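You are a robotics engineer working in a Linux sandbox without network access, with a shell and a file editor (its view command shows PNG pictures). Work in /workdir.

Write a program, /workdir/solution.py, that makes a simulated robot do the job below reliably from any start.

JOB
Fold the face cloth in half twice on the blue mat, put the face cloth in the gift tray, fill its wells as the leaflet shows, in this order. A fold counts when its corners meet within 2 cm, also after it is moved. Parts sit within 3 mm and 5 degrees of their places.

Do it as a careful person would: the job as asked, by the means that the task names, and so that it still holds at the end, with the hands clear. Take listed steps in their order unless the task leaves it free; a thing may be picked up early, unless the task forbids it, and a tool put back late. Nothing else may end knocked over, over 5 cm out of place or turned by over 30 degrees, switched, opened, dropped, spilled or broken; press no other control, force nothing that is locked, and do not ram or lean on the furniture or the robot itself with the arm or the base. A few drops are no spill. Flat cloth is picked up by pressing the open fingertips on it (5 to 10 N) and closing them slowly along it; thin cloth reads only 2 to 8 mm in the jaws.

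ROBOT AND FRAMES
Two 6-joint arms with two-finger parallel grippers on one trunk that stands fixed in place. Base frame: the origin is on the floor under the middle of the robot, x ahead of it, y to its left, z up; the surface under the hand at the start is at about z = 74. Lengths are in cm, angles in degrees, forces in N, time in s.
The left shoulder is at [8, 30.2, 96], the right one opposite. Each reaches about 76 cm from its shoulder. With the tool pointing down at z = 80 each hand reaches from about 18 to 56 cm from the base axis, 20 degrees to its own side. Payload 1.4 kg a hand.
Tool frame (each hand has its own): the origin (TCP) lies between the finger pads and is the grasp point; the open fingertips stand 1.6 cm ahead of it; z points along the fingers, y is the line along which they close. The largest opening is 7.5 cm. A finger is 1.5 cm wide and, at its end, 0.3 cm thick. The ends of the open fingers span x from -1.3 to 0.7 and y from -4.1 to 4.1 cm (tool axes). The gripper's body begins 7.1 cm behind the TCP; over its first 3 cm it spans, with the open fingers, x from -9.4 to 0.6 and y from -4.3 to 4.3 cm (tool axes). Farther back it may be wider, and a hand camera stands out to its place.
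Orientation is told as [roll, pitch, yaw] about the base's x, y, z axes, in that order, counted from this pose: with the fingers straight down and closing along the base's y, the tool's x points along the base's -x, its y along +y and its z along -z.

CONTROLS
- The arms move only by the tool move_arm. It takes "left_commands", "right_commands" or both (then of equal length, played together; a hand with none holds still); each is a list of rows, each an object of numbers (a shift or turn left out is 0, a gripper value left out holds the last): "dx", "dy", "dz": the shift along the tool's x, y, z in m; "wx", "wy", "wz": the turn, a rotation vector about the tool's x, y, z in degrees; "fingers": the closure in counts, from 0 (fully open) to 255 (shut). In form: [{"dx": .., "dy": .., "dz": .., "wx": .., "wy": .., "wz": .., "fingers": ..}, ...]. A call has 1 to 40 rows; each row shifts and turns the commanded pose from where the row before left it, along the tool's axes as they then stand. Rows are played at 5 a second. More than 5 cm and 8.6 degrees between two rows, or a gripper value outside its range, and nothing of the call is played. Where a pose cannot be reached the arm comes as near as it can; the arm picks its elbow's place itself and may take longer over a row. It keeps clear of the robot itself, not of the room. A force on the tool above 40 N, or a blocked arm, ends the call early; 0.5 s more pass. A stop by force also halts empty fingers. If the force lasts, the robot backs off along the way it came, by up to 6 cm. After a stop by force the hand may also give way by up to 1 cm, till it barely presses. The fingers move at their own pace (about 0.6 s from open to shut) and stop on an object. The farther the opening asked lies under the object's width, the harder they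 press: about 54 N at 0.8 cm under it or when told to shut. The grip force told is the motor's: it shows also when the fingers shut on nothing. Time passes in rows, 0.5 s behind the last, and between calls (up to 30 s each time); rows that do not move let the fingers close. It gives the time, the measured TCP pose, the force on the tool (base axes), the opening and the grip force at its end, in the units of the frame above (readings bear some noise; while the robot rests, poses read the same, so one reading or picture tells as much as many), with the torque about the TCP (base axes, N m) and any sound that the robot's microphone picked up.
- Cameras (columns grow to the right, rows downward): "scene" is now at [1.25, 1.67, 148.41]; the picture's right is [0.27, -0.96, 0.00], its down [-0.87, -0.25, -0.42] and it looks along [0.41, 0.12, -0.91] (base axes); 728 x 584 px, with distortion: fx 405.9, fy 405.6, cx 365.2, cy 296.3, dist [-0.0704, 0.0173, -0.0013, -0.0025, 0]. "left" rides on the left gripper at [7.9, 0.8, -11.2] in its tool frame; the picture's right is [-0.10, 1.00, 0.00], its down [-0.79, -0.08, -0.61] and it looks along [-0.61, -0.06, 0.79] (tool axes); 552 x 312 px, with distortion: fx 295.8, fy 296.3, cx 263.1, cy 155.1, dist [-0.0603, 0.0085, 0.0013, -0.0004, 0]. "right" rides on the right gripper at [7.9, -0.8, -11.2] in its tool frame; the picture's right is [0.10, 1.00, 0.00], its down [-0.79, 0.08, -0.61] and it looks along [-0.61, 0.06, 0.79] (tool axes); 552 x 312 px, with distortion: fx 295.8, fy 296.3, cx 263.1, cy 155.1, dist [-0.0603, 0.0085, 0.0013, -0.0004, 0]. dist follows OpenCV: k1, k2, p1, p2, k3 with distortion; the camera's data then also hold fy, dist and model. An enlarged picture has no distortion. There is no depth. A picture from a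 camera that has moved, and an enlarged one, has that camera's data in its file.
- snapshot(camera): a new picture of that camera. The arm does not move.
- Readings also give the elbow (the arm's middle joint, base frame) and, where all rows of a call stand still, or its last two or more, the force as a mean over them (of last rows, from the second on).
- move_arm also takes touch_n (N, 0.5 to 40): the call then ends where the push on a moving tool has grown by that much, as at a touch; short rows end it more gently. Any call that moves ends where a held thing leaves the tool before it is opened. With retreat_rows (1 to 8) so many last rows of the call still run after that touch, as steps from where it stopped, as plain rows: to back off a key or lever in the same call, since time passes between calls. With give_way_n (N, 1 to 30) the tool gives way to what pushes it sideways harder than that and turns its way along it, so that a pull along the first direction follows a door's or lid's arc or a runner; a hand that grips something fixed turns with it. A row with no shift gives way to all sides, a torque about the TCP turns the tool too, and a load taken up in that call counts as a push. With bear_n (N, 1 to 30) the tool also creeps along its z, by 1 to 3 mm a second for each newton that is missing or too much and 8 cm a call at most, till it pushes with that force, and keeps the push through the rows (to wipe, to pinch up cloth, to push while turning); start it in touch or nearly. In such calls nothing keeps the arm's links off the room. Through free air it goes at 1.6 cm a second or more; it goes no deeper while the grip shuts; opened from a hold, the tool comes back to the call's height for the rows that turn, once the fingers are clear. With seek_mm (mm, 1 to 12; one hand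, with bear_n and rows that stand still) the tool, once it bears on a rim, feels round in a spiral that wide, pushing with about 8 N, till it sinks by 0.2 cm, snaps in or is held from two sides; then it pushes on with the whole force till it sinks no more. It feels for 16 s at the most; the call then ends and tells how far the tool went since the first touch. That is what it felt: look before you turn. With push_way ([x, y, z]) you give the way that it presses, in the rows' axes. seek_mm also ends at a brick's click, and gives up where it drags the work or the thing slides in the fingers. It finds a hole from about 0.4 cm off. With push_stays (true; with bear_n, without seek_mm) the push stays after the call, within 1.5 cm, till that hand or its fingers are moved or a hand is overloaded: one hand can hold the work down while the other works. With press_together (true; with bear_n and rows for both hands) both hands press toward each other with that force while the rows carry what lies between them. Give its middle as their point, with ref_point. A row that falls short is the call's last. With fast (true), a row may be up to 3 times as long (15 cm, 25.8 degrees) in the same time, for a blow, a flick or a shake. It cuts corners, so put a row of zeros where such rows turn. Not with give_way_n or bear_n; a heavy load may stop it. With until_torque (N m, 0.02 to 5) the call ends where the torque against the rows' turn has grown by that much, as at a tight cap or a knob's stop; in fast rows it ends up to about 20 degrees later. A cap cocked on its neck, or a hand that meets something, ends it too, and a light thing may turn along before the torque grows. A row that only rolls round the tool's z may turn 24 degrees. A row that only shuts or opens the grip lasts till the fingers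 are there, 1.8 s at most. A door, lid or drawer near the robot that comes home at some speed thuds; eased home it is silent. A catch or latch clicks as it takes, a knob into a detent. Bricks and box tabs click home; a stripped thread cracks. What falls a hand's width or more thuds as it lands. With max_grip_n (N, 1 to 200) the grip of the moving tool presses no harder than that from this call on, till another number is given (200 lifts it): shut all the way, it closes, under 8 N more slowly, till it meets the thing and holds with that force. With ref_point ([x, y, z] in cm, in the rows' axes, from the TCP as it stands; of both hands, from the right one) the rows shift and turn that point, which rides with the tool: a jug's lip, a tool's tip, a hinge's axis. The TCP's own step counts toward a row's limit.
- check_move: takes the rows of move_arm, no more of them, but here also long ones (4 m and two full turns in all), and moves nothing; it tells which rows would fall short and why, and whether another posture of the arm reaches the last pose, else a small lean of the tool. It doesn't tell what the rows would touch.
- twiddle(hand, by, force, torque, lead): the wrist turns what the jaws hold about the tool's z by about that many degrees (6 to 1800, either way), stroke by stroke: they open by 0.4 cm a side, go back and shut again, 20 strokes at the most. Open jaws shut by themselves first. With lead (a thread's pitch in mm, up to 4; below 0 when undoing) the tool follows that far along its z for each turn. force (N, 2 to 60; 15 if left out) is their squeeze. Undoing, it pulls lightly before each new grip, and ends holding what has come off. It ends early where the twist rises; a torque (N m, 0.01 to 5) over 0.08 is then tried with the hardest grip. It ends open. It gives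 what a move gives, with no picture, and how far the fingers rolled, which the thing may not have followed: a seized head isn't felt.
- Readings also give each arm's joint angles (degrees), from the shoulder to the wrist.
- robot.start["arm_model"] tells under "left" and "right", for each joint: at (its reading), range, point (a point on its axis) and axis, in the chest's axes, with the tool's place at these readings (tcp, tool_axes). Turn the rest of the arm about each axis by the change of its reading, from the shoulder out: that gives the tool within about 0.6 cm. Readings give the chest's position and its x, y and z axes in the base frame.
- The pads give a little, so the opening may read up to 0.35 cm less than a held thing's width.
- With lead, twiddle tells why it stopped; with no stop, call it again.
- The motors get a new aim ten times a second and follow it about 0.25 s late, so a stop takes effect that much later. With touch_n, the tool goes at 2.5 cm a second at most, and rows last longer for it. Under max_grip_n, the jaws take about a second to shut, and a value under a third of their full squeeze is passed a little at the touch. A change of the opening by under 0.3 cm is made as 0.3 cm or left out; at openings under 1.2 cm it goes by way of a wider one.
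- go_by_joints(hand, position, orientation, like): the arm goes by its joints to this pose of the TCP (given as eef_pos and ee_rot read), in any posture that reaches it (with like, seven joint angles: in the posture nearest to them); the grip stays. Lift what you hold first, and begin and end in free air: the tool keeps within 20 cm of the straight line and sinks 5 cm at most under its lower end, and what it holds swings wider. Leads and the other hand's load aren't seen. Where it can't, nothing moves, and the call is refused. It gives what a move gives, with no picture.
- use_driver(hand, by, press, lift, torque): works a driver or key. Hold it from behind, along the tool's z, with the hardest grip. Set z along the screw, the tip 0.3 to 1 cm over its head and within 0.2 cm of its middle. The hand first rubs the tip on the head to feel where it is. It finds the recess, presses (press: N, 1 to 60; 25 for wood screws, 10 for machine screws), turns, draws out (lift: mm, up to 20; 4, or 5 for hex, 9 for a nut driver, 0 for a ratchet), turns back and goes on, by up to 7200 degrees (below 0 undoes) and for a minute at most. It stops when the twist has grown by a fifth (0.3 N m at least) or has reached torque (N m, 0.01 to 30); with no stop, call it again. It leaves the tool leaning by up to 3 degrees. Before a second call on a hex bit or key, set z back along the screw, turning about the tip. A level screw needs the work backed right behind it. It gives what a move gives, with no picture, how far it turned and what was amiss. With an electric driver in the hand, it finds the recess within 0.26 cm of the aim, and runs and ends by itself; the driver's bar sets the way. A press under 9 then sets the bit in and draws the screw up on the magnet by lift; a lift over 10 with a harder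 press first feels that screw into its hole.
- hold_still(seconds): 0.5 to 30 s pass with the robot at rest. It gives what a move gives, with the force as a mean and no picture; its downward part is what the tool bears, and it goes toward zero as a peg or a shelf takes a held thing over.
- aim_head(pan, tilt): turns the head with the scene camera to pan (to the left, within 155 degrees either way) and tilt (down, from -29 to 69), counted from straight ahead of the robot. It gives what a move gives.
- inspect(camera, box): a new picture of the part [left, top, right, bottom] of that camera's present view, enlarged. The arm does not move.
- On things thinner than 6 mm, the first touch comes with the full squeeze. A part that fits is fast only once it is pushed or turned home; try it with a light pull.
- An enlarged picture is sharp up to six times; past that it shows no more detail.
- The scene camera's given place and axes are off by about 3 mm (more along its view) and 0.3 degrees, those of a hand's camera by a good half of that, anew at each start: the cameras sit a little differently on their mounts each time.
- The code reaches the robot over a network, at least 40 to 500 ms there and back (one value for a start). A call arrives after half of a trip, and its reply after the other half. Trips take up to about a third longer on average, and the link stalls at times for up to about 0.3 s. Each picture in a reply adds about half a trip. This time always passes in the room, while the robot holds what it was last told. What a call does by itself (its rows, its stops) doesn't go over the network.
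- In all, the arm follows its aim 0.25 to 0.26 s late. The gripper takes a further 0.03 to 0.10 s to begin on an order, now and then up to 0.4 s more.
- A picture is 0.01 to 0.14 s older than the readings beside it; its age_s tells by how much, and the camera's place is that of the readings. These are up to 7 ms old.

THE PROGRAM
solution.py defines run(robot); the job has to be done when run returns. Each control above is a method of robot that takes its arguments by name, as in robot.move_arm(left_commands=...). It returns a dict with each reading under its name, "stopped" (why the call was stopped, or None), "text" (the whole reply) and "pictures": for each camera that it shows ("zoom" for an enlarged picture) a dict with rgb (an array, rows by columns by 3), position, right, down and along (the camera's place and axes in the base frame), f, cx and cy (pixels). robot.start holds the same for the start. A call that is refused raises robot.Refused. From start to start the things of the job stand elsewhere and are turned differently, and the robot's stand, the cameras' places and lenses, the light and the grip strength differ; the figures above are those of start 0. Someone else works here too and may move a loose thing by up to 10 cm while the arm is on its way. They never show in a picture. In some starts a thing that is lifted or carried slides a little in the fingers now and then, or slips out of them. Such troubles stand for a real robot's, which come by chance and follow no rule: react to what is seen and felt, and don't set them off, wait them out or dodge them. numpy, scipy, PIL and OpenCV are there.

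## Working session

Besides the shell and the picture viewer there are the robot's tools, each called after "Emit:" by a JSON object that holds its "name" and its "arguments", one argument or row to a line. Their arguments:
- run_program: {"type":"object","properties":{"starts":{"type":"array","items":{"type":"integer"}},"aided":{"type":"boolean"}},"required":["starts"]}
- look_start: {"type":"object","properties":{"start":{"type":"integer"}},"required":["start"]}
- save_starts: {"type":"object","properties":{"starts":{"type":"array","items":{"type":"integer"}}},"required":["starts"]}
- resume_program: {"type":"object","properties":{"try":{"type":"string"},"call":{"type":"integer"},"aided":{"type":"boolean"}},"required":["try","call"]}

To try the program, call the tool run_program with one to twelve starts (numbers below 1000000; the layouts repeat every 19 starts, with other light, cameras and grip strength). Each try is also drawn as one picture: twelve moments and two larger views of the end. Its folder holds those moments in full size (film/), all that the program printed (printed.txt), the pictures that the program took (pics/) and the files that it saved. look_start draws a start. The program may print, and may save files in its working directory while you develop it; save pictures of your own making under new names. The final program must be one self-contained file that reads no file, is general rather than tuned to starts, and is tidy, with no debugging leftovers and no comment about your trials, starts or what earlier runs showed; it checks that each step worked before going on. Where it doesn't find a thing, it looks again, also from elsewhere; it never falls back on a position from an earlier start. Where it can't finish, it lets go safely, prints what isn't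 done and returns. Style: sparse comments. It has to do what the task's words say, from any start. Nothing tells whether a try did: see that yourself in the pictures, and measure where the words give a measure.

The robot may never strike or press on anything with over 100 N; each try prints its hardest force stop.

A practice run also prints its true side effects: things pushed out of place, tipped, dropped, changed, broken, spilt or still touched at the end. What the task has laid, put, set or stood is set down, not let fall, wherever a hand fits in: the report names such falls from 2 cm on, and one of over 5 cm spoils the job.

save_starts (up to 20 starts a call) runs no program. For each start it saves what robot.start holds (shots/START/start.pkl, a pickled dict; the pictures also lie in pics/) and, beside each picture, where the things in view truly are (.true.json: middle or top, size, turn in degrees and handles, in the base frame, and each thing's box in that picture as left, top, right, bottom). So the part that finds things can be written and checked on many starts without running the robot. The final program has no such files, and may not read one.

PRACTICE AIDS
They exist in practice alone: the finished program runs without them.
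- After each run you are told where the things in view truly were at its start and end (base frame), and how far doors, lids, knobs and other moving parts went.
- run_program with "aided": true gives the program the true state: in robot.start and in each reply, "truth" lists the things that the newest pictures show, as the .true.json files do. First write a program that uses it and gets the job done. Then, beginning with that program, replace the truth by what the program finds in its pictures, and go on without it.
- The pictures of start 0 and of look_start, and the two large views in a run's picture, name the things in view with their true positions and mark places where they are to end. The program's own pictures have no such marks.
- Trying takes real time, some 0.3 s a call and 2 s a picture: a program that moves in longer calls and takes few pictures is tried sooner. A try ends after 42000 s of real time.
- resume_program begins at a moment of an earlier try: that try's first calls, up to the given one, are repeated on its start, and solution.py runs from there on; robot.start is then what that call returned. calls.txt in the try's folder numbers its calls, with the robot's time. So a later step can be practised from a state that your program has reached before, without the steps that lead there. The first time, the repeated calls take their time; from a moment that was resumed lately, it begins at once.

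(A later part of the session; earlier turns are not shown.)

```bash
cd /workdir && cat src/f_goods.py src/i_worker.py
```

```text
COARSE, FINE = (0.35, 0.3), (0.2, 0.15, 0.12, 0.1, 0.08, 0.06, 0.06, 0.05)


class Good:
    """A thing to be packed: its edges and the colours of its skin, about its middle, with z up."""

    def __init__(self, name, size, handle, cue, rests, word_height=0.0):
        self.name, self.size, self.handle, self.cue, self.word_height = name, np.array(size, float), handle, cue, word_height
        self.round = size[0] == size[1]
        self.rests = [from_rotvec(r) for r in rests]
        self.edges, self.skin = [], []

    def rim(self, radius, z, below, above):
        """A ring between two faces, each given by the slope of its normal."""
        for a in np.linspace(0, 360, int(14 * radius), endpoint=False):
            normals = [way(a) * np.cos(np.radians(s)) + UP * np.sin(np.radians(s)) for s in (below, above)]
            self.edges.append((way(a) * radius + UP * z, way(a + 90), *normals, np.zeros(3)))

    def barrel(self, radius, low, high, colours):
        for a in range(0, 360, 15):
            for z in np.linspace(low, high, int((high - low) / 0.6) + 2)[1:-1]:
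                self.edges.append((way(a) * radius + UP * z, UP, way(a - 7.5), way(a + 7.5), np.ones(3)))
                if a % 30 == 0:
                    self.skin.append((way(a) * radius + UP * z, way(a), colours))

    def cone(self, foot, top, low, high):
        """A shallow cone with a flat top; only its outline shows."""
        def normal(a):
            return unit(way(a) * (high - low) + UP * (foot - top))
        for a in range(0, 360, 12):
            self.edges.append((way(a) * top + UP * high, way(a + 90), normal(a), UP, np.ones(3)))
            for share in (0.3, 0.7):
                slope = way(a) * (top - foot) + UP * (high - low)
                self.edges.append((way(a) * foot + UP * low + share * slope, unit(slope), normal(a - 6), normal(a + 6), np.ones(3)))

    def disc(self, radius, z, colours):
        for p in np.vstack([circle(0.8 * radius, n=12), circle(0.4 * radius, n=6)]):
            self.skin.append((at(p, z), UP * np.sign(z), colours))

    def line(self, a, b, one, other):
        a, b = np.array(a, float), np.array(b, float)
        n = int(dist(a, b) / 0.5)
        self.edges += [(a + (b - a) * (i + 0.5) / n, unit(b - a), one, other, np.zeros(3)) for i in range(n)]

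    def block(self, half, lift, colours):
        axes, half = np.eye(3), np.array(half, float)
        for i in range(3):
            u, v, w = (axes[(i + k) % 3] for k in range(3))
            for s in (-1, 1):
                for t in (-1, 1):
                    mid = (s * v + t * w) * half + UP * lift
                    self.line(mid - u * (half - 0.2), mid + u * (half - 0.2), s * v, t * w)
                for a in np.linspace(-1, 1, int(half @ v / 0.45) + 1):
                    for b in np.linspace(-1, 1, int(half @ w / 0.45) + 1):
                        p = s * u * half + (a * v + b * w) * (half - 0.4) + UP * lift
                        self.skin.append((p, s * u, colours(p, s * u)))

    def done(self):
        self.points, self.tangents, self.one, self.other, smooth = np.array(self.edges, np.float32).swapaxes(0, 1)
        self.smooth = smooth[:, 0] > 0
        self.spots, self.normals = (np.array([s[k] for s in self.skin], np.float32) for k in (0, 1))
        self.paints = {c: np.array([s[2] == c for s in self.skin]) for c in {s[2] for s in self.skin} if c}
        self.hull = np.vstack([self.points[~self.smooth], self.spots])
        self.corners = self.hull[np.unique((self.hull @ grid(*[(-1, -0.4, 0, 0.4, 1)] * 3).T).argmax(0))]
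        return self

    def extent(self, direction):
        """Its size along one of its own axes, or across a round one."""
        return self.size[np.argmax(np.abs(direction))]

    def odds(self, rest):
        """What counts against its lying this way up; the brush's bare back looks like much else."""
        return 0.06 * (rest[2, 2] < 0.9) + 0.15 * (rest[2, 2] < -0.9 and self.name == 'brush')

    def levelled(self, R):
        """The nearest axes with which it lies still on a level top."""
        up = R[:, np.argmax(abs(R[2]))]
        if self.round:
            up = R[:, 2] if abs(R[2, 2]) > 0.7 else unit(UP - R[:, 2] * R[2, 2])
        up = up * np.sign(up[2])
        return turn(np.cross(up, UP), np.degrees(np.arccos(min(up[2], 1)))) @ R


def make_goods():
    """The goods, in the leaflet's order."""
    upright, on_side, over = (0, 0, 0), (90, 0, 0), (180, 0, 0)
    tin = Good('tin', (4.6, 4.6, 2.8), 0.85, 'white cream', (upright, on_side, over))
    tin.rim(2.21, 1.37, 0, 90), tin.rim(2.18, -1.37, -90, 0)
    tin.barrel(2.21, -1.4, 1.4, ''), tin.disc(2.1, 1.4, 'white cream'), tin.disc(2.1, -1.4, '')

    fizzer = Good('fizzer', (3.8, 3.8, 3.2), 0.65, 'cyan', (upright, on_side, over))
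    fizzer.rim(1.86, 1.08, 0, 60), fizzer.rim(1.86, -1.5, -90, 0), fizzer.cone(1.8, 1.0, 1.15, 1.6)
    fizzer.barrel(1.9, -1.6, 1.2, 'cyan'), fizzer.disc(1.5, 1.5, 'cyan white'), fizzer.disc(1.7, -1.6, 'cyan white')

    bottle = Good('bottle', (3.2, 3.2, 7.6), 0.0, 'amber', (upright, on_side))
    bottle.rim(1.56, -3.75, -90, 0), bottle.rim(1.56, 1.12, 0, 25), bottle.rim(0.96, 3.77, 0, 90), bottle.rim(0.96, 2.28, 0, 0)
    bottle.barrel(1.57, -3.8, 1.2, 'amber cream'), bottle.barrel(0.94, 2.3, 3.8, 'black')
    bottle.disc(0.95, 3.8, 'black'), bottle.disc(1.5, -3.8, 'amber')
    bottle.skin += [(way(a) * 1.45 + UP * z, way(a) + 0.4 * UP, 'amber') for a in range(0, 360, 20) for z in (0.8, 1.3)]

    soap = Good('soap', (6.4, 2.4, 4.6), 0.8, 'purple', (upright, on_side, (0, 90, 0)), word_height=-0.5)
    soap.block((3.2, 1.18, 2.28), 0, lambda p, n: 'cream white' if abs(p[0]) < 1.7 else 'purple')
    for x in (-1.77, 1.77):
        for s in (-1, 1):
            soap.line((x, s * 1.2, -2.2), (x, s * 1.2, 2.2), [0, s, 0], [0, s, 0])
            soap.line((x, -1.1, s * 2.3), (x, 1.1, s * 2.3), s * UP, s * UP)

    brush = Good('brush', (7.2, 2.6, 3.5), 0.3, 'bristles', (upright, on_side, over))
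    brush.block((3.58, 1.28, 1.08), -0.6, lambda p, n: '' if n[2] > 0 else 'brown wood')
    brush.skin += [((0.745 * i, 0.72 * j, 1.75), UP, 'tips') for i in range(-4, 5) for j in (-1, 0, 1)]
    brush.skin += [((0.75 * i, 0.6 * j, 1.2), unit([0, j, 0.3]), 'bristles') for i in range(-4, 5) for j in (-1, 1)]
    return [g.done() for g in (tin, fizzer, bottle, brush, soap)]


class Sight:
    """A picture made ready for matching the goods; nothing shows below the floor."""

    def __init__(self, view, mat, near, hidden=None, floor=0.0, faint=0.035, sharpest=22.0):
        scale = view.f[0] / dist(view.pos, near)
        self.view = view.scaled(min(1.0, sharpest / scale))
        self.scale = min(scale, sharpest)
        self.open = np.ones((self.view.h, self.view.w), np.float32)
        if hidden is not None:
            self.open -= cv2.resize(hidden, (self.view.w, self.view.h), interpolation=cv2.INTER_NEAREST)
        self.open[[0, -1]] = self.open[:, [0, -1]] = 0
        self.floor = floor
        self.maps = colour_shares(self.view, mat)
        light = cv2.GaussianBlur(np.log(self.view.rgb.astype(np.float32) + 25), (0, 0), 0.9)
        gy, gx = np.gradient(light, axis=(0, 1))
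        power = (gx * gx + gy * gy).sum(-1) + faint ** 2
        self.maps['slant'] = np.dstack([(gx * gx - gy * gy).sum(-1) / power, 2 * (gx * gy).sum(-1) / power])
        grey = self.maps['grey'] = light.mean(-1)
        spots = self.soften(grey, 0.1) - self.soften(grey, 0.35)
        dots = self.soften(grey, 0.14) - self.soften(grey, 0.3)
        dots /= np.maximum(ndi.maximum_filter(dots, 1 + 2 * int(0.25 * self.scale)), 0.06)
        self.maps['tips'] = (dots * abs(dots)).clip(-0.5) * np.minimum(1, self.get('white cream', 0) + 0.3)
        self.maps['bristles'] = np.clip(self.soften(np.minimum(abs(spots), 0.15), 0.4) / 0.1, 0, 1) ** 2

    def soften(self, image, blur):
        return cv2.GaussianBlur(image, (0, 0), max(0.3, blur * self.scale))

    def get(self, names, blur):
        if (names, blur) not in self.maps:
            image = sum(self.maps[n] for n in names.split())
            if names == 'tips':
                image = ndi.maximum_filter(image, 1 + 2 * int(2.2 * blur * self.scale))
            image = self.soften(image, blur)
            self.maps[names, blur] = image * np.hypot(1, 0.75 * blur * self.scale) if names == 'slant' else np.minimum(image, 1)
        return self.maps[names, blur]

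    def ink(self, found):
        """How strongly print shows where the good's word should be."""
        facing = unit(self.view.pos - found.p) @ found.R[:, 1]
        word = grid(np.arange(-1.1, 1.1, 0.05), [np.sign(facing) * found.good.size[1] / 2], [found.good.word_height])
        px = self.view.project(word @ found.R.T + found.p)
        return sample(self.maps['grey'], px).std() * (abs(facing) > 0.2) * sample(self.open, px).min()

    def reads_upside_down(self, found):
        return bool(found.good.word_height) and self.ink(found.flipped()) > 0.02 + 2.5 * self.ink(found)

    def score(self, good, places, axes, blur):
        """How well the edges and the colours agree, for each of these poses."""
        axes, places = np.asarray(axes, np.float32), np.asarray(places, np.float32)[:, None]
        eye = (self.view.pos.astype(np.float32) - places) @ axes
        back = axes.swapaxes(1, 2)
        a, b = (((eye - good.points) * n).sum(-1) > 0 for n in (good.one, good.other))
        points, spots = good.points @ back + places, good.spots @ back + places
        px = self.view.project(points)
        t = self.view.project(points + 0.1 * good.tangents @ back) - px
        weight = np.where(good.smooth, a ^ b, a | b) * sample(self.open, px) * (points[..., 2] > self.floor)
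        slant = sample(self.get('slant', blur), px)
        agree = -(slant[..., 0] * (t[..., 0] ** 2 - t[..., 1] ** 2) + slant[..., 1] * 2 * t[..., 0] * t[..., 1])
        agree = np.tanh(1.5 * agree / ((t * t).sum(-1) + 0.1))
        edges = (agree * weight).sum(1) / (weight.sum(1) + 3)
        px = self.view.project(spots)
        facing = np.clip(((eye - good.spots) * good.normals).sum(-1) / np.linalg.norm(eye, axis=-1), 0, 0.5)
        facing, total, count = facing * sample(self.open, px) * (spots[..., 2] > self.floor), 0, 0
        for paint, which in good.paints.items():
            seen = facing[:, which].sum(1) + 1.5
            share, shown = (sample(self.get(paint, blur / 2), px[:, which]) * facing[:, which]).sum(1) / seen, 1 - 1.5 / seen
            total, count = total + share, count + shown
            if paint == 'tips':
                edges += 0.8 * (share - 0.5 * shown)
        return edges + 0.6 * (total + 0.05) / (count + 0.2)


def climb(score, x, spread, blurs, count=160):
    """Finds the best x nearby: random trials, drawn ever closer round the best ones."""
    dice, x, spread = np.random.default_rng(0), np.array(x, float), np.array(spread, float)
    shape = np.diag(spread ** 2)
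    for blur in blurs:
        trials = np.vstack([x, dice.multivariate_normal(x, shape, count)])
        best = trials[np.argsort(-score(trials, blur))[:count // 8]]
        weights = np.linspace(1, 0.2, len(best))
        shape = 0.3 * shape + 0.7 * np.cov((best - x).T, aweights=weights) + 0.25 * np.outer(best[0] - x, best[0] - x)
        x = np.average(best, 0, weights)
    return x, float(score(x[None], blurs[-1])[0])


class Found:
    """A good as it was seen."""

    def __init__(self, good, p, R, score=0.0):
        self.good, self.p, self.R, self.score = good, p, R, score

    def solid(self):
        return self.good.hull @ self.R.T + self.p

    def flipped(self):
        """The same, with its top and bottom swapped."""
        return Found(self.good, self.p, self.R * [1, -1, -1])


def turns_left(R):
    """By how many quarter turns a good with these axes is from standing upright."""
    return int(round(1 - R[2, 2]))


def seated(good, tray):
    return Found(good, tray.well(good.name) + UP * good.size[2] / 2, turn(UP, tray.pose[2] + 90))


def free_fit(sight, found, axes, spread, blurs):
    """The pose nearby that fits best, shifted along and turned about these axes by about that spread."""
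    def poses(x):
        x = x * spread
        return found.p + x[:, :3] @ axes.T, from_rotvec(x[:, 3:] @ axes.T) @ found.R

    def score(x, blur):
        return sight.score(found.good, *poses(x), blur) - 0.01 * (np.sqrt(1 + dot(x, x)) - 1)
    x, value = climb(score, np.zeros(6), np.ones(6), blurs)
    return Found(found.good, *(a[0] for a in poses(x[None])), value)


class Ground:
    """How high above the mat the things are on which a good may lie."""
    CELL, LOW = 0.1, np.array([0.0, -70.0])

    def __init__(self, board, tray, cloth_packed):
        compartment = tray.HEIGHT + 0.4 if cloth_packed else tray.FLOOR
        parts = [(board, board.OUTLINE, board.HEIGHT), (tray, tray.OUTLINE, tray.HEIGHT), (tray, tray.INLAY, tray.FOAM),
                 (tray, rectangle((9.5, 9.5), tray.COMPARTMENT[:2]), compartment)]
        self.exact = np.zeros((1700, 900), np.float32)
        for thing, outline, height in parts + [(tray, well, tray.FLOOR) for well in tray.WELLS.values()]:
            cv2.fillConvexPoly(self.exact, self.cells(thing.world(at(outline, 0))), height)
        self.least, self.most = cv2.erode(self.exact, np.ones((7, 7))), cv2.dilate(self.exact, np.ones((7, 7)))

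    def cells(self, points):
        return np.round((points[..., :2] - self.LOW) / self.CELL).clip(0, [899, 1699]).astype(np.int32)

    def under(self, points, heights):
        cells = self.cells(points)
        return heights[cells[..., 1], cells[..., 0]]

    def rest(self, good, rest, x):
        """Poses from rows of (x, y, yaw, two tilts), let down on the ground, and how unlikely each is."""
        places, axes, tilt = at(x[:, :2], MAT_Z), from_rotvec(x[:, 2:3] * UP) @ rest, at(x[:, 3:], 0)
        low = self.under(places, self.least)
        uneven = self.under(good.hull @ axes.swapaxes(1, 2) + places[:, None], self.most).max(1) > low
        axes = from_rotvec(tilt * uneven[:, None]) @ axes
        hull = good.hull @ axes.swapaxes(1, 2)
        heights = self.under(hull + places[:, None], self.exact)
        on_low = low - hull[..., 2].min(1)
        on_high = np.where(heights > low[:, None], heights - hull[..., 2], 0).max(1)
        gap = np.minimum(abs(on_low - on_high), np.linalg.norm(tilt, axis=1) / 10 + (on_high > on_low))
        gap *= uneven & (self.under(places, self.most) == low)
        places[:, 2] += np.maximum(on_low, on_high)
        return places, axes, 0.08 * gap + (1e-3 if good.round else 3e-3) * np.linalg.norm(tilt, axis=1)


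def settle_fit(sight, good, rest, x, ground, spread, blurs):
    def score(x, blur):
        places, axes, odd = ground.rest(good, rest, x)
        return sight.score(good, places, axes, blur) - odd - good.odds(rest)
    x, value = climb(score, x, spread, blurs)
    places, axes, _ = ground.rest(good, rest, x[None])
    return Found(good, places[0], axes[0], value)


def refit(sight, found, ground, spread, blurs):
    rest = found.good.levelled(found.R)
    return settle_fit(sight, found.good, rest, np.r_[found.p[:2], 0, to_rotvec(found.R @ rest.T)[:2]], ground, spread, blurs)


def seek_good(sight, good, ground, area):
    """The likeliest pose of a good within that outline."""
    cue = sight.get(good.cue, 0.9) - 0.7 * sight.get(good.cue, 3.0)
    rows, cols = np.nonzero((cue == ndi.maximum_filter(cue, int(3 * sight.scale))) & (cue > 0.03) & (sight.open > 0))
    peaks = sight.view.on_level(np.c_[cols, rows], MAT_Z + 2.8)[np.argsort(-cue[rows, cols])]
    seeds, steps = [], np.arange(-1.8, 1.9, 0.6)
    for peak in peaks[outside_by(area, peaks) < 0][:5]:
        for k, rest in enumerate(good.rests):
            upright = abs(rest[2, 2]) > 0.9
            yaws = [0] if good.round and upright else np.arange(0, 180 if good.name == 'soap' or upright else 360, 15)
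            x = grid(peak[0] + steps, peak[1] + steps, yaws, [0], [0])
            value = sight.score(good, *ground.rest(good, rest, x)[:2], 0.3)
            seeds.append((value.max(), k, x[value.argmax()]))
    seeds.sort(key=lambda seed: -seed[0])
    seeds = [seed for seed in seeds if seed[1] == 0][:2] + [seed for seed in seeds if seed[1] > 0][:3]
    found = [settle_fit(sight, good, good.rests[k], x, ground, (0.4, 0.4, 7, 10, 10), (0.25, 0.2, 0.15, 0.12, 0.08, 0.08))
             for _, k, x in seeds]
    return max(found, key=lambda one: one.score, default=None)


class Worker(Body):
    """The robot at the table: what it has seen there, and its ways between the things."""
    PARKED = {'left': (116, 33, 99, 0, 0, 0), 'right': (-35, 24, 98, 0, 0, 0)}
    GAZES = ((24, 58), (50, 62), (-8, 62))

    def __init__(self, robot):
        super().__init__(robot)
        self.room = Room()
        self.gaze = self.view = self.mat = self.mat_front = self.mat_area = self.back = None
        self.tray = self.board = self.ground = None
        self.goods, self.found, self.packed, self.cloth_packed = make_goods(), {}, [], False
        self.doubts, self.trail = [], 52

    def raised(self, hand, pose, z):
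        """That pose, lifted to at least z and drawn in as far as the arm needs for it."""
        polar = hand.kin.polar(*pose)
        if polar[2] >= z:
            return pose
        x = grid(np.arange(0, 12, 1.5), np.arange(0, 31, 10))
        x = x[np.argsort(x[:, 0] + x[:, 1] / 5)]
        polar[2] = z
        p, R = hand.kin.pose(polar - x[:, :1] * [0, 1, 0, 0, 0, 0] - x[:, 1:] * [0, 0, 0, 0, 0, 1])
        best = np.minimum(hand.margin(p, R), 2.5).argmax()
        return p[best], R[best]

    def route(self, hand, p, R):
        """The way up, and the way round and down to this pose, as low as it can be."""
        hand.resync()
        load, enough, bulges = (None, 1.5, (0,)) if hand.load is None else (hand.load.points, 1.1, (0, 5, -5, 10, -10, 15, -15))
        for z, bulge in product(np.arange(MAT_Z + 3, MAT_Z + 27, 1.5 if load is None else 0.8), bulges):
            start, goal = self.raised(hand, hand.aim, z), self.raised(hand, (p, R), z)
            poses = hand.kin.arc(start, goal, 48, bulge)
            if bulge and hand.margin(*poses)[4:-4].min() < 3:
                continue
            gaps = self.room.clearance(hand, *poses, hand.opening, (), load)
            if gaps.min() > enough or gaps.min() > min(gaps[0], gaps[-1]) - 0.2 and z > MAT_Z + 12:
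                break
        else:
            bulge = 0
        count = 1 + int(max(dist(start[0], goal[0]) / 6 + abs(bulge) / 2, np.linalg.norm(to_rotvec(start[1].T @ goal[1])) / 22,
                            abs(hand.kin.polar(*start)[3] - hand.kin.polar(*goal)[3]) / 22))
        onward = list(zip(*hand.kin.arc(start, goal, count, bulge))) + [(p, R)] * int(goal[0][2] > p[2] + 0.01)
        return [start] * (start is not hand.aim), onward

    def travel(self, hand, p, R):
        up, onward = self.route(hand, p, R)
        if up:
            self.move({hand: up})
            self.settle([hand], 0.4, 1)
        self.move({hand: onward}, step=4.3 if hand.load is None else 3.1)

    def parked(self, hand):
        return dist(hand.p, hand.kin.pose(self.PARKED[hand.name])[0]) < 3

    def park(self, *hands):
        paths = {hand: sum(self.route(hand, *hand.kin.pose(self.PARKED[hand.name])), [])
                 for hand in hands or self.hands if not self.parked(hand)}
        if paths:
            length = max(map(len, paths.values()))
            self.move({hand: path + path[-1:] * (length - len(path)) for hand, path in paths.items()})

    def look(self, points):
        return self.zoom(self.view, points, 1)

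    def turn_head(self, gaze):
        if gaze != self.gaze:
            self.robot.aim_head(pan=gaze[0], tilt=gaze[1])
            self.gaze, self.view = gaze, self.snap()

    def find_mat(self):
        self.turn_head(self.GAZES[0])
        self.mat = mat_colour(self.view, cover(self.view, [at(rectangle((18, 35), (42, 20)), MAT_Z)]))
        blue = colour_shares(self.view, self.mat)['mat']
        strip = grid(np.arange(20.5, 40, 0.25), np.arange(-5, 45, 1.0), [MAT_Z]).reshape(-1, 50, 3)
        rows = sample(blue, self.view.project(strip)).mean(1)
        self.mat_front = strip[np.argmax(rows > 0.6 * rows.max()), 0, 0]
        patches = ndi.label(ndi.binary_opening(blue > 0.5, iterations=2))[0]
        largest = patches == 1 + np.bincount(patches.ravel(), minlength=2)[1:].argmax()
        self.mat_area = outline_round(self.view.on_level(np.argwhere(largest)[::7, ::-1], MAT_Z))

    def spot_wooden(self, kind, known, hiding=()):
        """The tray or the board, where it was known to be or elsewhere in view; None if it is not made out."""
        for thing, enough in [(copy.copy(known), 0.6)] * (known is not None) + [(None, 0.5)]:
            if thing is None:
                view = self.snap()
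                thing = search_wooden(view, kind, self.robot_in(view) | cover(view, hiding), known)
            view = self.zoom(self.view, thing.box(), 10)
            hidden = self.robot_in(view) | cover(view, list(hiding) + (self.contents(thing) if kind is Tray else []))
            if fit_wooden(view, thing, (10, 6, 4, 3, 2), hidden) > enough:
                return thing

    def find_wooden(self, kind, known):
        for gaze in self.GAZES:
            self.turn_head(gaze)
            thing = self.spot_wooden(kind, known)
            if thing:
                break
        self.turn_head(self.GAZES[0])
        if not thing:
            raise Mishap('the %s is not to be seen' % kind.__name__.lower())
        return thing

    def find_tray(self):
        self.note_tray(self.find_wooden(Tray, self.tray))

    def tray_moved(self, hiding=()):
        """Looks, as far as the arms and these solids let it be seen, whether the tray is still in its place."""
        tray = self.spot_wooden(Tray, self.tray, hiding)
        if tray and dist(tray.box(), self.tray.box()).max() > 0.7:
            self.hold_still(2)
            self.note_tray(self.spot_wooden(Tray, tray, hiding) or tray)
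            return True
        return False

    def note_tray(self, tray):
        self.tray = tray
        self.room.put('tray', tray.solids())
        self.room.put('cloth', self.cloth_solid(tray))
        for good in self.packed:
            self.place(seated(good, tray))
        self.back = max(59.0, tray.box()[:, 0].max() + 2)
        self.room.put('leaflet', [at(rectangle((15, 45), (self.back + 15 + step / 3, 10)), MAT_Z + step + 6) for step in range(0, 25, 6)])

    def cloth_solid(self, tray):
        return [tray.world(grid((-14.7, 1.7), (-8.2, 8.2), (0.5, 4.0)))] * self.cloth_packed

    def contents(self, tray):
        return self.cloth_solid(tray) + [seated(good, tray).solid() for good in self.packed]

    def place(self, found):
        self.found[found.good.name] = found
        self.room.put(found.good.name, [found.solid()])

    def lose(self, good, near):
        """Forgets where a good is; the search for it begins near there."""
        self.found.pop(good.name, None)
        self.room.put(good.name, [])
        self.trail = near[1]

    def doubt(self, found):
        self.doubts.append(found)
        self.lose(found.good, found.p)

    def others(self, good):
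        return [found.solid() for found in self.found.values() if found.good is not good]

    def sight(self, view, near, hiding=(), floor=0.0):
        return Sight(view, self.mat, near, self.robot_in(view) | cover(view, hiding), floor)

    def follow_goods(self):
        """Fits the loose goods anew where they were, and forgets those that have gone."""
        known = [found for found in self.found.values() if found.good not in self.packed]
        if known:
            points = np.vstack([found.solid() for found in known])
            sight = self.sight(self.zoom(self.view, points, 12), points.mean(0))
        for before in known:
            found = refit(sight, before, self.ground, (0.3, 0.3, 3, 3, 3), (0.2, 0.15, 0.1, 0.08, 0.08))
            self.place(found)
            if found.score < max(0.7, 0.8 * before.score):
                self.lose(found.good, found.p)

    def search(self, goods, area, hiding=()):
        """The likeliest poses of these goods in that part of the table."""
        view = self.zoom(self.view, [at(area, MAT_Z), at(area, MAT_Z + 6)])
        sight = self.sight(view, at(area.mean(0), MAT_Z), self.others(None) + list(hiding))
        return [found for found in (seek_good(sight, good, self.ground, area) for good in goods) if found]

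    def seek_goods(self):
        """Searches the mat, part by part, and then the tray for the goods whose places are not known."""
        def lost():
            return [good for good in self.goods if good.name not in self.found]
        strips = [(self.trail, 0.0)] + [(y, 0.1) for y in (52, 14, -22) if abs(y - self.trail) > 8]
        parts = [(rectangle((23, 26), (37, y)), [self.tray.box()], odds) for y, odds in strips] + [(self.tray.box()[:4, :2], [], 0.2)]
        options = []
        for gaze, (area, hiding, odds) in product(self.GAZES, parts):
            if not lost():
                break
            self.turn_head(gaze)
            for found in self.search(lost(), area, hiding):
                doubts = sum(doubt.good is found.good and dist(doubt.p, found.p) < 2.5 for doubt in self.doubts)
                options.append((found.score - odds - 0.12 * doubts, found))
            enough = 1.03 if hiding else 0.8 if gaze != self.GAZES[-1] else 0.62
            for worth, found in sorted(options, key=lambda option: -option[0]):
                if worth > enough and found.good in lost():
                    self.place(found)
        self.turn_head(self.GAZES[0])

    def close_look(self, found):
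        """The good's pose from an enlarged picture, whichever way up it lies."""
        sight, good = self.sight(self.zoom(self.view, found.solid(), 12), found.p), found.good
        other = seek_good(sight, good, self.ground, circle(4, found.p[:2])) or found
        options = [found, other] + [other.flipped()] * (turns_left(other.R) == 1)
        fits = [refit(sight, one, self.ground, (0.2, 0.2, 3, 6, 6), FINE) for one in options]
        best, lead = max(fits, key=lambda fit: fit.score), 0.1 if turns_left(found.R) else 0.04
        best = best if best.score > fits[0].score + lead else fits[0]
        self.place(best.flipped() if sight.reads_upside_down(best) else best)
        return self.found[good.name]

    def survey(self):
        self.find_tray()
        self.board = self.find_wooden(Board, self.board)
        self.room.put('board', [self.board.box()])
        self.ground = Ground(self.board, self.tray, self.cloth_packed)
        self.follow_goods()
        self.seek_goods()

    def fingers_in(self, view, hand):
        return cover(view, [solid @ hand.R.T + hand.p for solid in finger_solids(hand.opening)], 4)

    def robot_in(self, view):
        """A mask of the arms and their stand in a picture of the scene camera."""
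        cube, solids = grid((-1, 1), (-1, 1), (-1, 1)), [STAND]
        for hand in self.hands:
            joints = hand.kin.chain(hand.p, hand.R)[1][1:5]
            solids += [np.vstack([a + 4.5 * cube, b + 4.5 * cube]) for a, b in zip(joints, joints[1:])]
            parts = finger_solids(hand.opening) + [CAMERA + 2 * cube, hand.kin.wrist + UP * 3 + 4.5 * cube]
            parts += [] if hand.load is None else [hand.load.points]
            solids += [part @ hand.R.T + hand.p for part in parts]
        return cover(view, solids, 2)

    def view_tray(self, hand):
        """Looks at the tray with the wrist turned three ways, and more if a look fails."""
        x = grid(np.arange(-180, 180, 15), np.arange(-10, 41, 10), (-20, 0, 20), (22, 26, 30, 34), (2, 8))
        R = grip_axes(*x[:, :3].T)
        gaze = R @ unit([-0.55, 0, 0.84])
        p = self.tray.world(x[:, 4:] * [1, 0, 0]) - gaze * x[:, 3:4] - R @ CAMERA
        fit = np.nonzero((p[:, 2] > MAT_Z + 9) & (self.room.ease(hand, p, R, 7.5) > 1.9))[0]
        roll = hand.kin.chain(p[fit], R[fit])[0][:, 5]
        cost = x[fit, 3] / 8 + 3 * gaze[fit, 2] + abs(x[fit, 2]) / 60 - x[fit, 4] / 12
        for tried, wanted in enumerate((-70, 0, 70, 35, -35)):
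            if len(hand.looks) >= 3 or tried - len(hand.looks) > 1 or not len(fit):
                break
            best = fit[np.argmin(cost + abs(roll - wanted) / 20)]
            self.travel(hand, p[best], R[best])
            view = self.snap(hand)
            placed = place_camera(view, self.tray, self.fingers_in(view, hand), (6.0, 2.0) if len(hand.looks) < 2 else (2.0, 0.7))
            if placed:
                hand.learn(view.shifted(placed[0]), placed[1])
        self.park(hand)

    def calibrate(self, hand):
        """Learns an arm's errors; looks taken while the tray was moved are thrown away."""
        for _ in range(3):
            before = self.tray.box()
            self.view_tray(hand)
            self.find_tray()
            if dist(before, self.tray.box()).max() < 0.4 and len(hand.looks) > 1:
                return
            hand.forget()
        raise Mishap('the %s camera does not make out the tray' % hand.name)

    def get_ready(self):
        self.park()
        self.find_mat()
        self.survey()
        for hand in self.hands:
            self.calibrate(hand)
```

```bash
cd /workdir && cat tools/t137.py; cat tools/full.sh; cat exp/glog.py; cat exp/full.py; cat exp/log.py
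```

```text
"""held good: fits at several slides down, against the true slide"""
exec(open('/workdir/tools/fake.py').read())
import glob
from multiprocessing import Pool
NAMES = dict(tin='balm tin', fizzer='bath fizzer', bottle='bath oil bottle', brush='nail brush', soap='lilac soap')
G={g.name:g for g in make_goods()}
def one(f):
    d=pickle.load(open(f,'rb'));v=asview(d['view'],View);g=G[d['name']];p,R=d['before']
    t=d['truth'][NAMES[g.name]];hidden=cover(v,[s@d['R'].T+d['p'] for s in finger_solids(d['o'])],4)
    ray=unit(p-v.pos);sight=Sight(v,d['mat'],p,hidden,faint=0.1);across=unit(np.cross(ray,d['R'][:,0]));A=np.c_[np.cross(across,ray),across,ray]
    fits=[free_fit(sight,Found(g,p-UP*s,R),A,np.array((0.2,0.08,0.15,0.2,0.4,0.3)),FINE) for s in (0,.7,1.4,2.1)]
    return f[14:28],g.name,p[2]-t['centre'][2],(p-t['centre'])[:2],[x.score for x in fits],[x.p[2]-t['centre'][2] for x in fits]
fs=sorted(sum((glob.glob('/workdir/data/r%s_*/g*feel.pkl'%r) for r in sys.argv[1:]),[]))
with Pool(2) as P: out=P.map(one,fs)
pickle.dump(out,open('/tmp/t137.pkl','wb'))
np.set_printoptions(precision=2,suppress=True,floatmode='fixed',sign=' ')
for o in out:
    s=np.array(o[4])
    if abs(o[2])>.6 or s.max()>s[0]+.03: print(o[0],'%-6s slid %.1f'%o[1:3],o[3],s,np.array(o[5]))
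print(len(out))
#!/bin/bash
# whole program + logging -> solution.py
cd /workdir; cat src/*.py exp/log.py exp/glog.py exp/full.py "$@" > solution.py; python3 -m py_compile solution.py && wc -l solution.py; python3 -m pyflakes solution.py 2>/dev/null | head

NAMES = dict(tin='balm tin', fizzer='bath fizzer', bottle='bath oil bottle', brush='nail brush', soap='lilac soap')
TRUE_WELL = {k: v.mean(0) for k, v in Tray.WELLS.items()}


def true_good(name):
    t, tr = STATE['truth'].get(NAMES[name]), STATE['truth'].get('gift tray')
    if not t:
        return ''
    c = np.array(t['centre'], float)
    loc = (c - tr['centre']) @ turn(UP, tr['yaw'] + 90)
    off = loc[:2] - TRUE_WELL[name]
    return '%s t%s y%s' % (c, t['tilt'], t['yaw']) + (' WELL%s' % (10 * off).round().astype(int)) * int(abs(off).max() < 3) + ' (old)' * (t['time'] < STATE['time'] - 1)


def note_good(self, what, hand, view, seen, before):
    if what == 'seat':
        seat = seated(seen.good, self.worker.tray)
        log('    seat', seen.good.name, 'in %.2f (%.1f) free %.2f d%s t%.0f' % (seen.score, 10 * dist(seen.p, seat.p), before.score, (10 * (before.p - seat.p)).round().astype(int), tilt_of(before.R)), true_good(seen.good.name))
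        hand = self.worker.left
    else:
        log('   ', what, 'd%s r%s s%.2f' % ((10 * (seen.p - before.p) @ (hand.R if what == 'feel' else np.eye(3))).round().astype(int),
            (to_rotvec(seen.R @ before.R.T) @ hand.R).round().astype(int), seen.score), true_good(seen.good.name))
    im, g = view.rgb.copy(), seen.good
    eye = (view.pos - seen.p) @ seen.R
    a, b = (((eye - g.points) * n).sum(-1) > 0 for n in (g.one, g.other))
    for q in view.project(g.points[np.where(g.smooth, a ^ b, a | b)] @ seen.R.T + seen.p):
        cv2.circle(im, tuple(np.round(q * 8).astype(int)), 8, (255, 0, 0), -1, cv2.LINE_AA, 3)
    STATE['n'] = STATE.get('n', 0) + 1
    if what != 'well':
        cv2.imwrite('g%03d_%s_%s.png' % (STATE['n'], what, g.name), im[..., ::-1])
        pickle.dump(dict(view=view.__dict__, p=hand.p, R=hand.R, o=hand.opening, mat=self.worker.mat, name=g.name, before=(before.p, before.R),
                         seen=(seen.p, seen.R), truth=STATE['truth'], tray=self.worker.tray.pose), open('g%03d_%s.pkl' % (STATE['n'], what), 'wb'))


Packer.note = note_good
_plan = Planner.plan


def plan(self, found):
    STATE['good'] = found.good.name
    out = _plan(self, found)
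    log('PLAN', found.good.name, found.p, 'tilt %.0f s%.2f' % (tilt_of(found.R), found.score), true_good(found.good.name), '->', out[0].name, 'yaw %.0f lean %d w%.1f fit %.1f' % (out[1].yaw, out[1].lean, out[1].width, self.best[1]), out[2])
    return out


Planner.plan = plan
_print = print


def print(*a, **k):
    if not k:
        log('PRINT', *a)
    _print(*a, **k)

_cloth = cloth
cloth = lambda: true_good(STATE['good']) if STATE.get('good') else _cloth()
_pc = place_camera


def place_camera(*a):
    out = _pc(*a)
    log('    tray', out and 'x%s sd%s' % (out[0], (10 * np.sqrt(np.diag(out[1]))).round(1)))
    return out

traced(Folder, 'pinch', 'plan_drag', 'laid_corners', 'quad', 'corner_leads', 'unmoved', 'plan_spread', 'back_off')
traced(Worker, 'tray_moved')
traced(Packer, 'try_well', 'back_off')
_fw = fit_wooden


def fit_wooden(view, thing, reaches, hidden=None):
    out = _fw(view, thing, reaches, hidden)
    if reaches[0] == 10:
        log('    wood', type(thing).__name__, thing.pose, '%.2f' % out)
    return out


def dump(w, f):
    pickle.dump({'%.1f' % STATE['time']: ([h.fault.tolist() for h in w.hands], f.ahead, f.side)}, open('state.pkl', 'ab'))


def after(cls, name, then):
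    def wrapper(self, *a, _f=getattr(cls, name), **k):
        STATE['good'] = a[0].name if name == 'pack' else STATE.get('good')
        out = _f(self, *a, **k)
        then(self, *a)
        return out
    setattr(cls, name, wrapper)


def cloth_step(name):
    def then(f):
        f.worker.snap()
        dump(f.worker, f)
        if 'face cloth' in STATE['truth']:
            log('==', name, cloth(), f.side, rel(f.ahead))
    after(Folder, name, then)


for _n in ('fold_once', 'fold_twice', 'to_tray'):
    cloth_step(_n)
after(Packer, 'pack', lambda k, g: log('==', g.name, true_good(g.name)))
after(Worker, 'get_ready', lambda w: (log('== ready', *[(len(h.looks), h.fault[:6]) for h in w.hands], *['%s %.2f' % (n, f.score) for n, f in w.found.items()]), STATE.update(cloth=1)))
_sighted = Folder.sighted


def sighted(self, hold):
    out = _sighted(self, hold)
    log('    sighted', hold.hand.name, 'none' if out is hold else '%.2f' % ((out.edge - hold.edge) @ -way(hold.inward)), hold.edge, '%.0f' % hold.inward, 'lean', hold.lean)
    return out


Folder.sighted = sighted
_onto = Folder.onto_end


def onto_end(self, hold, corner):
    out = _onto(self, hold, corner)
    log('    onto_end %.2f' % ((out.edge - hold.edge) @ way(hold.inward)))
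    return out


Folder.onto_end = onto_end
traced(Folder, 'put_back')
_bear = Packer.bear


def bear(self, hand, force, rows, **k):
    g = hand.load.good
    if force == 5 and NAMES[g.name] in STATE['truth']:
        t, tr = STATE['truth'][NAMES[g.name]], STATE['truth']['gift tray']
        off = np.array(t['centre']) - tr['centre'] - turn(UP, tr['yaw'] + 90) @ at(TRUE_WELL[g.name], 0)
        log('    AIM', g.name, hand.name, 'lean', hand.load.lean, 'w', hand.load.width, (10 * off @ turn(UP, heading(-hand.R[:, 0]))).round()[:2])
    return _bear(self, hand, force, rows, **k)


Packer.bear = bear
_run = run


def run(robot):
    log('layout', layout(robot))
    try:
        _run(robot)
    except Exception as e:
        log(traceback.format_exc())
        print(repr(e))
    robot.aim_head(pan=0, tilt=58)
    t = STATE['truth'].get('gift tray')
    if t:
        w = Body(robot)
        w.zoom(w.snap(), np.array(t['centre']) + grid((-17, 17), (-17, 17), [0]))
        log('== end', *[n + ' ' + true_good(n).split('WELL')[-1] for n in NAMES], _cloth(), rel(0))
_offset = Weave.offset


def weave_offset(self, look, corner, axes, z):
    out = _offset(self, look, corner, axes, z)
    log('## weave', 'none' if out is None else '%.2f %.2f' % tuple(out), cloth())
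    return out


Weave.offset = weave_offset
_smooth = Folder.smooth_out


def smooth_out(self, hold):
    log('## over', hold.hand.name, hold.flip, hold.lean, 'held %.2f' % hold.hand.opening, '%.0f' % hold.inward)
    return _smooth(self, hold)


Folder.smooth_out = smooth_out


import pickle, time, traceback
np.set_printoptions(precision=1, suppress=True, linewidth=200)
TRAYS = {0: [43.5, -9.1], 1: [34.8, -13.6], 2: [33.3, 1.6], 3: [38.1, -16.0], 4: [35.0, -18.1], 5: [38.8, -7.8], 6: [37.2, -21.2], 7: [36.2, -16.1], 8: [38.7, -21.5], 9: [35.4, -2.5], 10: [47.1, -3.0], 11: [32.5, -17.3], 12: [42.7, 0.9], 13: [35.2, -19.8], 14: [35.6, -18.7], 15: [36.8, -6.4], 16: [33.3, -14.8], 17: [33.2, -5.3], 18: [35.6, -12.1]}
ARM_MODEL = {'left': {'at': [-7.2, 15.17, 0.0, 92.04, 72.65, 90.25, -7.48], 'range': [[-148.0, 173.0], [-88.0, 118.0], [0.0, 0.0], [2.0, 175.0], [-88.0, 88.0], [2.0, 178.0], [-118.0, 118.0]], 'point': [[6.0, 30.0, -4.09], [7.98, 30.25, 0.0], [7.98, 30.25, 0.0], [14.84, 31.11, 25.48], [39.82, 34.27, 23.96], [43.76, 34.77, 16.57], [39.85, 34.29, 13.03]], 'axis': [[0.0, 0.0, -1.0], [-0.1253, 0.9921, 0.0], [0.0, 0.0, 0.0], [-0.1253, 0.9921, 0.0], [-0.1253, 0.9921, 0.0], [0.9921, 0.1253, 0.0025], [-0.0019, -0.0046, 1.0]], 'slides': [False, False, False, False, False, False, False], 'tcp': [35.47, 34.37, -0.08], 'tool_axes': [[-1.0, 0.0049, -0.0019], [0.0049, 1.0, 0.0046], [0.0019, 0.0046, -1.0]]}, 'right': {'at': [49.86, 28.6, 0.0, 73.27, 77.72, 89.64, 49.62], 'range': [[-148.0, 173.0], [-88.0, 118.0], [0.0, 0.0], [2.0, 175.0], [-88.0, 88.0], [2.0, 178.0], [-118.0, 118.0]], 'point': [[6.0, -30.0, -4.09], [7.29, -28.47, 0.0], [7.29, -28.47, 0.0], [15.43, -18.81, 23.18], [31.68, 0.46, 24.01], [34.27, 3.52, 16.64], [31.72, 0.54, 13.08]], 'axis': [[0.0, 0.0, 1.0], [-0.7645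, 0.6446, 0.0], [0.0, 0.0, 0.0], [-0.7645, 0.6446, 0.0], [-0.7645, 0.6446, 0.0], [-0.6446, -0.7645, -0.0072], [-0.0001, 0.0096, -1.0]], 'slides': [False, False, False, False, False, False, False], 'tcp': [27.32, 0.64, -0.01], 'tool_axes': [[-1.0, -0.0042, 0.0001], [-0.0042, 0.9999, 0.0096], [-0.0001, 0.0096, -1.0]]}}
T0, STATE, LOG = time.time(), {'time': 0, 'truth': {}}, []


def log(*a):
    with open('log.txt', 'a') as f:
        print('%4.0f/%4.0f' % (STATE['time'], time.time() - T0), *a, file=f)


def remember(reply):
    STATE['time'], STATE['reply'] = reply.get('time', STATE['time']), reply
    for t in reply.get('truth', []):
        if 'centre' in t:
            STATE['truth'][t['name']] = dict(t, time=STATE['time'])


def cloth():
    t = STATE['truth'].get('face cloth')
    return '' if not t else str(t['own_corners']).replace(', ', ',') + ' o%.2f t%.1f' % (t['lies_open'], t['top_z']) + ' (old)' * (t['time'] < STATE['time'] - 1)


def mismatch():
    t = STATE['truth'].get('face cloth')
    if not t:
        return ''
    c = np.array(t['own_corners'])[:, :2]
    return ' '.join('%d%d:%.1f' % (i, j, dist(c[i], c[j])) for i, j in ((0, 3), (1, 2), (0, 1), (2, 3), (0, 2), (1, 3)) if dist(c[i], c[j]) < 12)


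_note, _play = Body.note, Body.play


def note(self, reply):
    remember(reply)
    return _note(self, reply)


def play(self, rows, may_stop=False, **options):
    try:
        return _play(self, rows, may_stop, **options)
    finally:
        r = STATE['reply']
        log('  ', '%dr' % max(map(len, rows.values())), *(k for k in options if k != 'push_way'), r['stopped'] or '',
            *('%s%s e%s Fz%.0f o%.2f' % (h.name[0], h.p, (10 * (h.p - h.aim[0])).round().astype(int), r[h.name + '_force'][2], h.opening) for h in rows),
            cloth() if STATE.get('cloth') else '')
        if r['stopped'] or any('out of reach' in k for k in r):
            log('TEXT', r['text'].replace('\n', ' | ')[:900])


Body.note, Body.play = note, play


def traced(cls, *names):
    for name in names:
        def wrapper(self, *a, _f=getattr(cls, name), _n=name, **k):
            log('>', _n)
            out = _f(self, *a, **k)
            if out is not None:
                log('<', _n, str(out).replace('\n', '')[:200])
            return out
        setattr(cls, name, wrapper)


def layout(robot):
    remember(robot.start)
    robot.start.setdefault('arm_model', ARM_MODEL)
    t = STATE['truth'].get('gift tray')
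    return min(TRAYS, key=lambda n: dist(TRAYS[n], t['centre'][:2])) if t else -1


def rel(ahead):
    c = np.array(STATE['truth']['face cloth']['own_corners'])[:, :2]
    M = np.array([way(ahead), way(ahead + 90)])[:, :2]
    pairs = [(i, j) for i in range(4) for j in range(i) if dist(c[i], c[j]) < 12]
    return ' '.join('%d-%d(%.1f %.1f)' % (i, j, *(M @ (c[i] - c[j]))) for i, j in pairs if i + j != 2 and i + j != 4) + ' max %.1f' % max([dist(c[i], c[j]) for i, j in pairs] or [99])
```

```bash
cd /workdir && ls data | sed 's/_.*//' | sort | uniq -c | tr '\n' ' '; echo; for r in 040 041 042 043 044 045 046 047; do grep -H "seat brush" data/r${r}_*/log.txt 2>/dev/null | awk 'NR%2==1' | sed 's/data\///; s/\/log.txt:/ /' | cut -c1-150; done | awk '{print}' | head -120
```

```text
      1 cal21.pkl       1 cal27.pkl       1 cal29.pkl       1 cal31.pkl       1 cal37.pkl       1 cal45.pkl       1 calfit.pkl       1 fizz.pkl       1 found0.pkl       1 found1.pkl       1 found10.pkl       1 found11.pkl       1 found12.pkl       1 found13.pkl       1 found14.pkl       1 found15.pkl       1 found16.pkl       1 found17.pkl       1 found18.pkl       1 found2.pkl       1 found3.pkl       1 found4.pkl       1 found5.pkl       1 found6.pkl       1 found7.pkl       1 found8.pkl       1 found9.pkl       1 held.pkl       1 land.pkl       1 picked.pkl       1 r022       1 r023       1 r025       6 r026       6 r027      12 r028       6 r029       6 r030       6 r031      12 r032      12 r033      12 r034      12 r035      12 r036      12 r037       6 r038      12 r039      12 r040      12 r041      12 r042       6 r043       6 r044      12 r045      12 r046      12 r047       1 sighted.pkl       1 steps1.pkl       1 steps3.pkl       1 survey0.pkl       1 survey1.pkl       1 survey10.pkl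       1 survey11.pkl       1 survey12.pkl       1 survey13.pkl       1 survey14.pkl       1 survey15.pkl       1 survey16.pkl       1 survey17.pkl       1 survey18.pkl       1 survey2.pkl       1 survey3.pkl       1 survey4.pkl       1 survey5.pkl       1 survey6.pkl       1 survey7.pkl       1 survey8.pkl       1 survey9.pkl       1 t111.pkl       1 t115.pkl 
r046_437  608/2342     seat brush in 1.59 (1.6) free 1.61 d[ 1 -2 -1] t2 [ 50.5 -13.2  76.2] t0 y-85.0 WELL[0 0]
r046_437  658/2500     seat brush in 1.57 (1.7) free 1.61 d[ 1 -2 -1] t3 [ 50.5 -13.2  76.2] t0 y-85.0 WELL[0 0]
r046_438  478/1787     seat brush in 1.59 (1.3) free 1.65 d[ 2 -3 -5] t4 [ 41.8 -17.8  76.2] t0 y93.0 WELL[1 0]
r046_438  666/2380     seat brush in 1.58 (1.2) free 1.62 d[ 3 -3 -6] t5 [ 41.9 -17.7  76.2] t0 y94.0 WELL[ 1 -1]
r046_439  497/1877     seat brush in 1.66 (1.5) free 1.73 d[ 2 -1 -6] t4 [40.3 -2.2 76.2] t0 y-84.0 WELL[0 1]
r046_439  546/2003     seat brush in 1.66 (1.2) free 1.73 d[ 2  0 -6] t4 [40.3 -2.2 76.2] t0 y-84.0 WELL[0 1]
r046_441  536/1977     seat brush in 1.41 (1.6) free 1.52 d[ 4 -2 -1] t13 [ 42.1 -21.7  76.2] t0 y-82.0 WELL[-1 -1]
r046_441  586/2128     seat brush in 1.41 (1.7) free 1.52 d[ 4 -2 -1] t13 [ 42.1 -21.7  76.2] t0 y-82.0 WELL[-1 -1]
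r046_442  523/2055     seat brush in 1.67 (0.3) free 1.70 d[ 3 -1 -6] t2 [ 45.1 -12.8  76.2] t0 y-93.0 WELL[0 1]
r046_442  566/2191     seat brush in 1.67 (0.2) free 1.71 d[ 3 -2 -6] t2 [ 45.1 -12.8  76.2] t0 y-93.0 WELL[0 1]
r046_443  530/1923     seat brush in 1.65 (1.2) free 1.67 d[ 1 -3 -4] t3 [ 42.8 -26.9  76.2] t0 y79.0 WELL[0 0]
r046_443  576/2056     seat brush in 1.65 (1.1) free 1.67 d[ 2 -3 -5] t3 [ 42.8 -26.9  76.2] t0 y79.0 WELL[0 0]
r046_444  605/1980     seat brush in 1.59 (2.5) free 1.65 d[ 1 -4 -4] t4 [ 43.  -20.6  76.2] t0 y91.0 WELL[-1 -1]
r046_444  747/2436     seat brush in 1.57 (2.3) free 1.63 d[ 2 -4 -5] t5 [ 43.  -20.7  76.2] t0 y91.0 WELL[-1 -1]
r046_445  564/2090     seat brush in 1.53 (1.5) free 1.51 d[ 4 -4 -9] t4 [ 45.4 -25.9  76.2] t0 y-89.0 WELL[0 1]
r046_445  640/2331     seat brush in 1.52 (1.0) free 1.61 d[ 1 -3 -4] t4 [ 45.4 -25.9  76.2] t0 y-89.0 WELL[0 1]
r046_446  479/1860     seat brush in 1.67 (1.1) free 1.73 d[ 3 -1 -9] t3 [40.1 -9.1 76.2] t0 y-109.0 WELL[1 0]
r046_446  564/2080     seat brush in 1.67 (1.0) free 1.73 d[ 4 -1 -8] t4 [40.1 -9.1 76.2] t0 y-109.0 WELL[1 0]
r046_447  810/2728     seat brush in 1.65 (0.6) free 1.70 d[  5  -1 -10] t5 [52.  -9.  76.2] t0 y72.0 WELL[0 0]
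r046_447  854/2879     seat brush in 1.65 (0.3) free 1.70 d[  6  -1 -10] t4 [52.  -9.  76.2] t0 y72.0 WELL[0 0]
r046_448  598/2090     seat brush in 1.52 (2.1) free 1.63 d[ 2 -4 -5] t6 [ 39.1 -22.3  76.2] t0 y88.0 WELL[ 1 -1]
r046_448  654/2279     seat brush in 1.53 (1.5) free 1.53 d[ 5 -4 -9] t4 [ 39.1 -22.3  76.2] t0 y88.0 WELL[ 1 -1]
r047_449  642/3010     seat brush in 1.65 (1.4) free 1.64 d[ 3 -1 -3] t2 [50.  -3.4 76.2] t0 y-85.0 WELL[ 1 -1]
r047_449  692/3201     seat brush in 1.64 (1.5) free 1.67 d[ 3 -1 -4] t4 [50.  -3.4 76.2] t0 y-85.0 WELL[ 1 -1]
r047_450  672/2987     seat brush in 1.53 (0.9) free 1.62 d[ 2 -3 -4] t5 [ 41.9 -24.6  76.2] t0 y88.0 WELL[2 1]
r047_450  768/3335     seat brush in 1.54 (0.9) free 1.61 d[ 2 -3 -4] t5 [ 41.9 -24.6  76.2] t0 y88.0 WELL[2 1]
r047_451  590/2566     seat brush in 1.53 (1.6) free 1.63 d[ 2 -4 -4] t5 [ 42.3 -23.3  76.2] t0 y90.0 WELL[1 0]
r047_451  737/2992     seat brush in 1.54 (1.4) free 1.62 d[ 2 -4 -4] t5 [ 42.3 -23.3  76.2] t0 y90.0 WELL[1 0]
r047_452  594/2823     seat brush in 1.67 (1.1) free 1.70 d[ 3 -2 -6] t2 [ 43.1 -11.4  76.2] t0 y-93.0 WELL[ 0 -1]
r047_452  652/3039     seat brush in 1.67 (1.0) free 1.70 d[ 2 -2 -5] t2 [ 43.1 -11.4  76.2] t0 y-93.0 WELL[ 0 -1]
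r047_453  581/2801     seat brush in 1.17 (1.9) free 1.34 d[  3  -3 -11] t7 [ 40.1 -19.2  76.2] t0 y-87.0 WELL[ 0 -1]
r047_453  678/3121     seat brush in 1.11 (1.8) free 1.22 d[ 4 -1 -1] t13 [ 40.  -19.1  76.2] t0 y-86.0 WELL[-1  1]
r047_453  773/3458     seat brush in 1.14 (2.3) free 1.34 d[  3  -4 -10] t7 [ 39.8 -18.4  76.2] t0 y-87.0 WELL[-1  1]
r047_453  946/4060     seat brush in 1.21 (1.6) free 1.39 d[  4  -4 -11] t8 [ 39.9 -18.3  76.2] t0 y-88.0 WELL[0 0]
r047_453 1003/4207     seat brush in 1.22 (1.6) free 1.36 d[  4  -4 -11] t9 [ 39.9 -18.3  76.2] t0 y-88.0 WELL[0 0]
r047_454  549/2598     seat brush in 1.71 (1.4) free 1.75 d[ 0 -1 -4] t3 [ 38.5 -11.4  76.2] t0 y-104.0 WELL[-1 -2]
r047_454  601/2753     seat brush in 1.71 (1.2) free 1.75 d[ 0 -1 -3] t3 [ 38.5 -11.4  76.2] t0 y-104.0 WELL[-1 -2]
r047_455  581/2797     seat brush in 1.02 (1.0) free 0.96 d[  2  -5 -10] t7 [ 35.  -33.7  76.2] t0 y67.0 WELL[-2  0]
r047_459  603/2647     seat brush in 1.67 (1.3) free 1.69 d[ 4 -3 -5] t1 [ 43.4 -22.2  76.2] t0 y-105.0 WELL[1 0]
r047_459  656/2811     seat brush in 1.68 (1.4) free 1.70 d[ 4 -3 -5] t1 [ 43.4 -22.2  76.2] t0 y-105.0 WELL[1 0]
r047_460  610/2645     seat brush in 1.46 (1.7) free 1.57 d[ 1 -3 -5] t7 [ 42.2 -21.8  76.2] t0 y97.0 WELL[-1 -1]
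r047_460  690/2880     seat brush in 1.45 (1.5) free 1.56 d[ 1 -3 -5] t7 [ 42.3 -21.8  76.2] t0 y97.0 WELL[ 0 -1]
r047_462  610/2622     seat brush in 1.61 (1.1) free 1.61 d[ 1 -2 -4] t2 [ 42.8 -27.   76.2] t0 y79.0 WELL[-1  0]
r047_462  676/2826     seat brush in 1.61 (1.0) free 1.62 d[ 0 -2 -2] t2 [ 42.8 -27.   76.2] t0 y79.0 WELL[-1  0]
r047_463  518/2218     seat brush in 1.58 (2.0) free 1.64 d[ 2 -4 -6] t4 [ 42.9 -20.7  76.2] t0 y91.0 WELL[ 0 -1]
r047_463  635/2631     seat brush in 1.58 (1.9) free 1.62 d[ 2 -3 -5] t4 [ 42.9 -20.8  76.2] t0 y91.0 WELL[ 0 -2]
```

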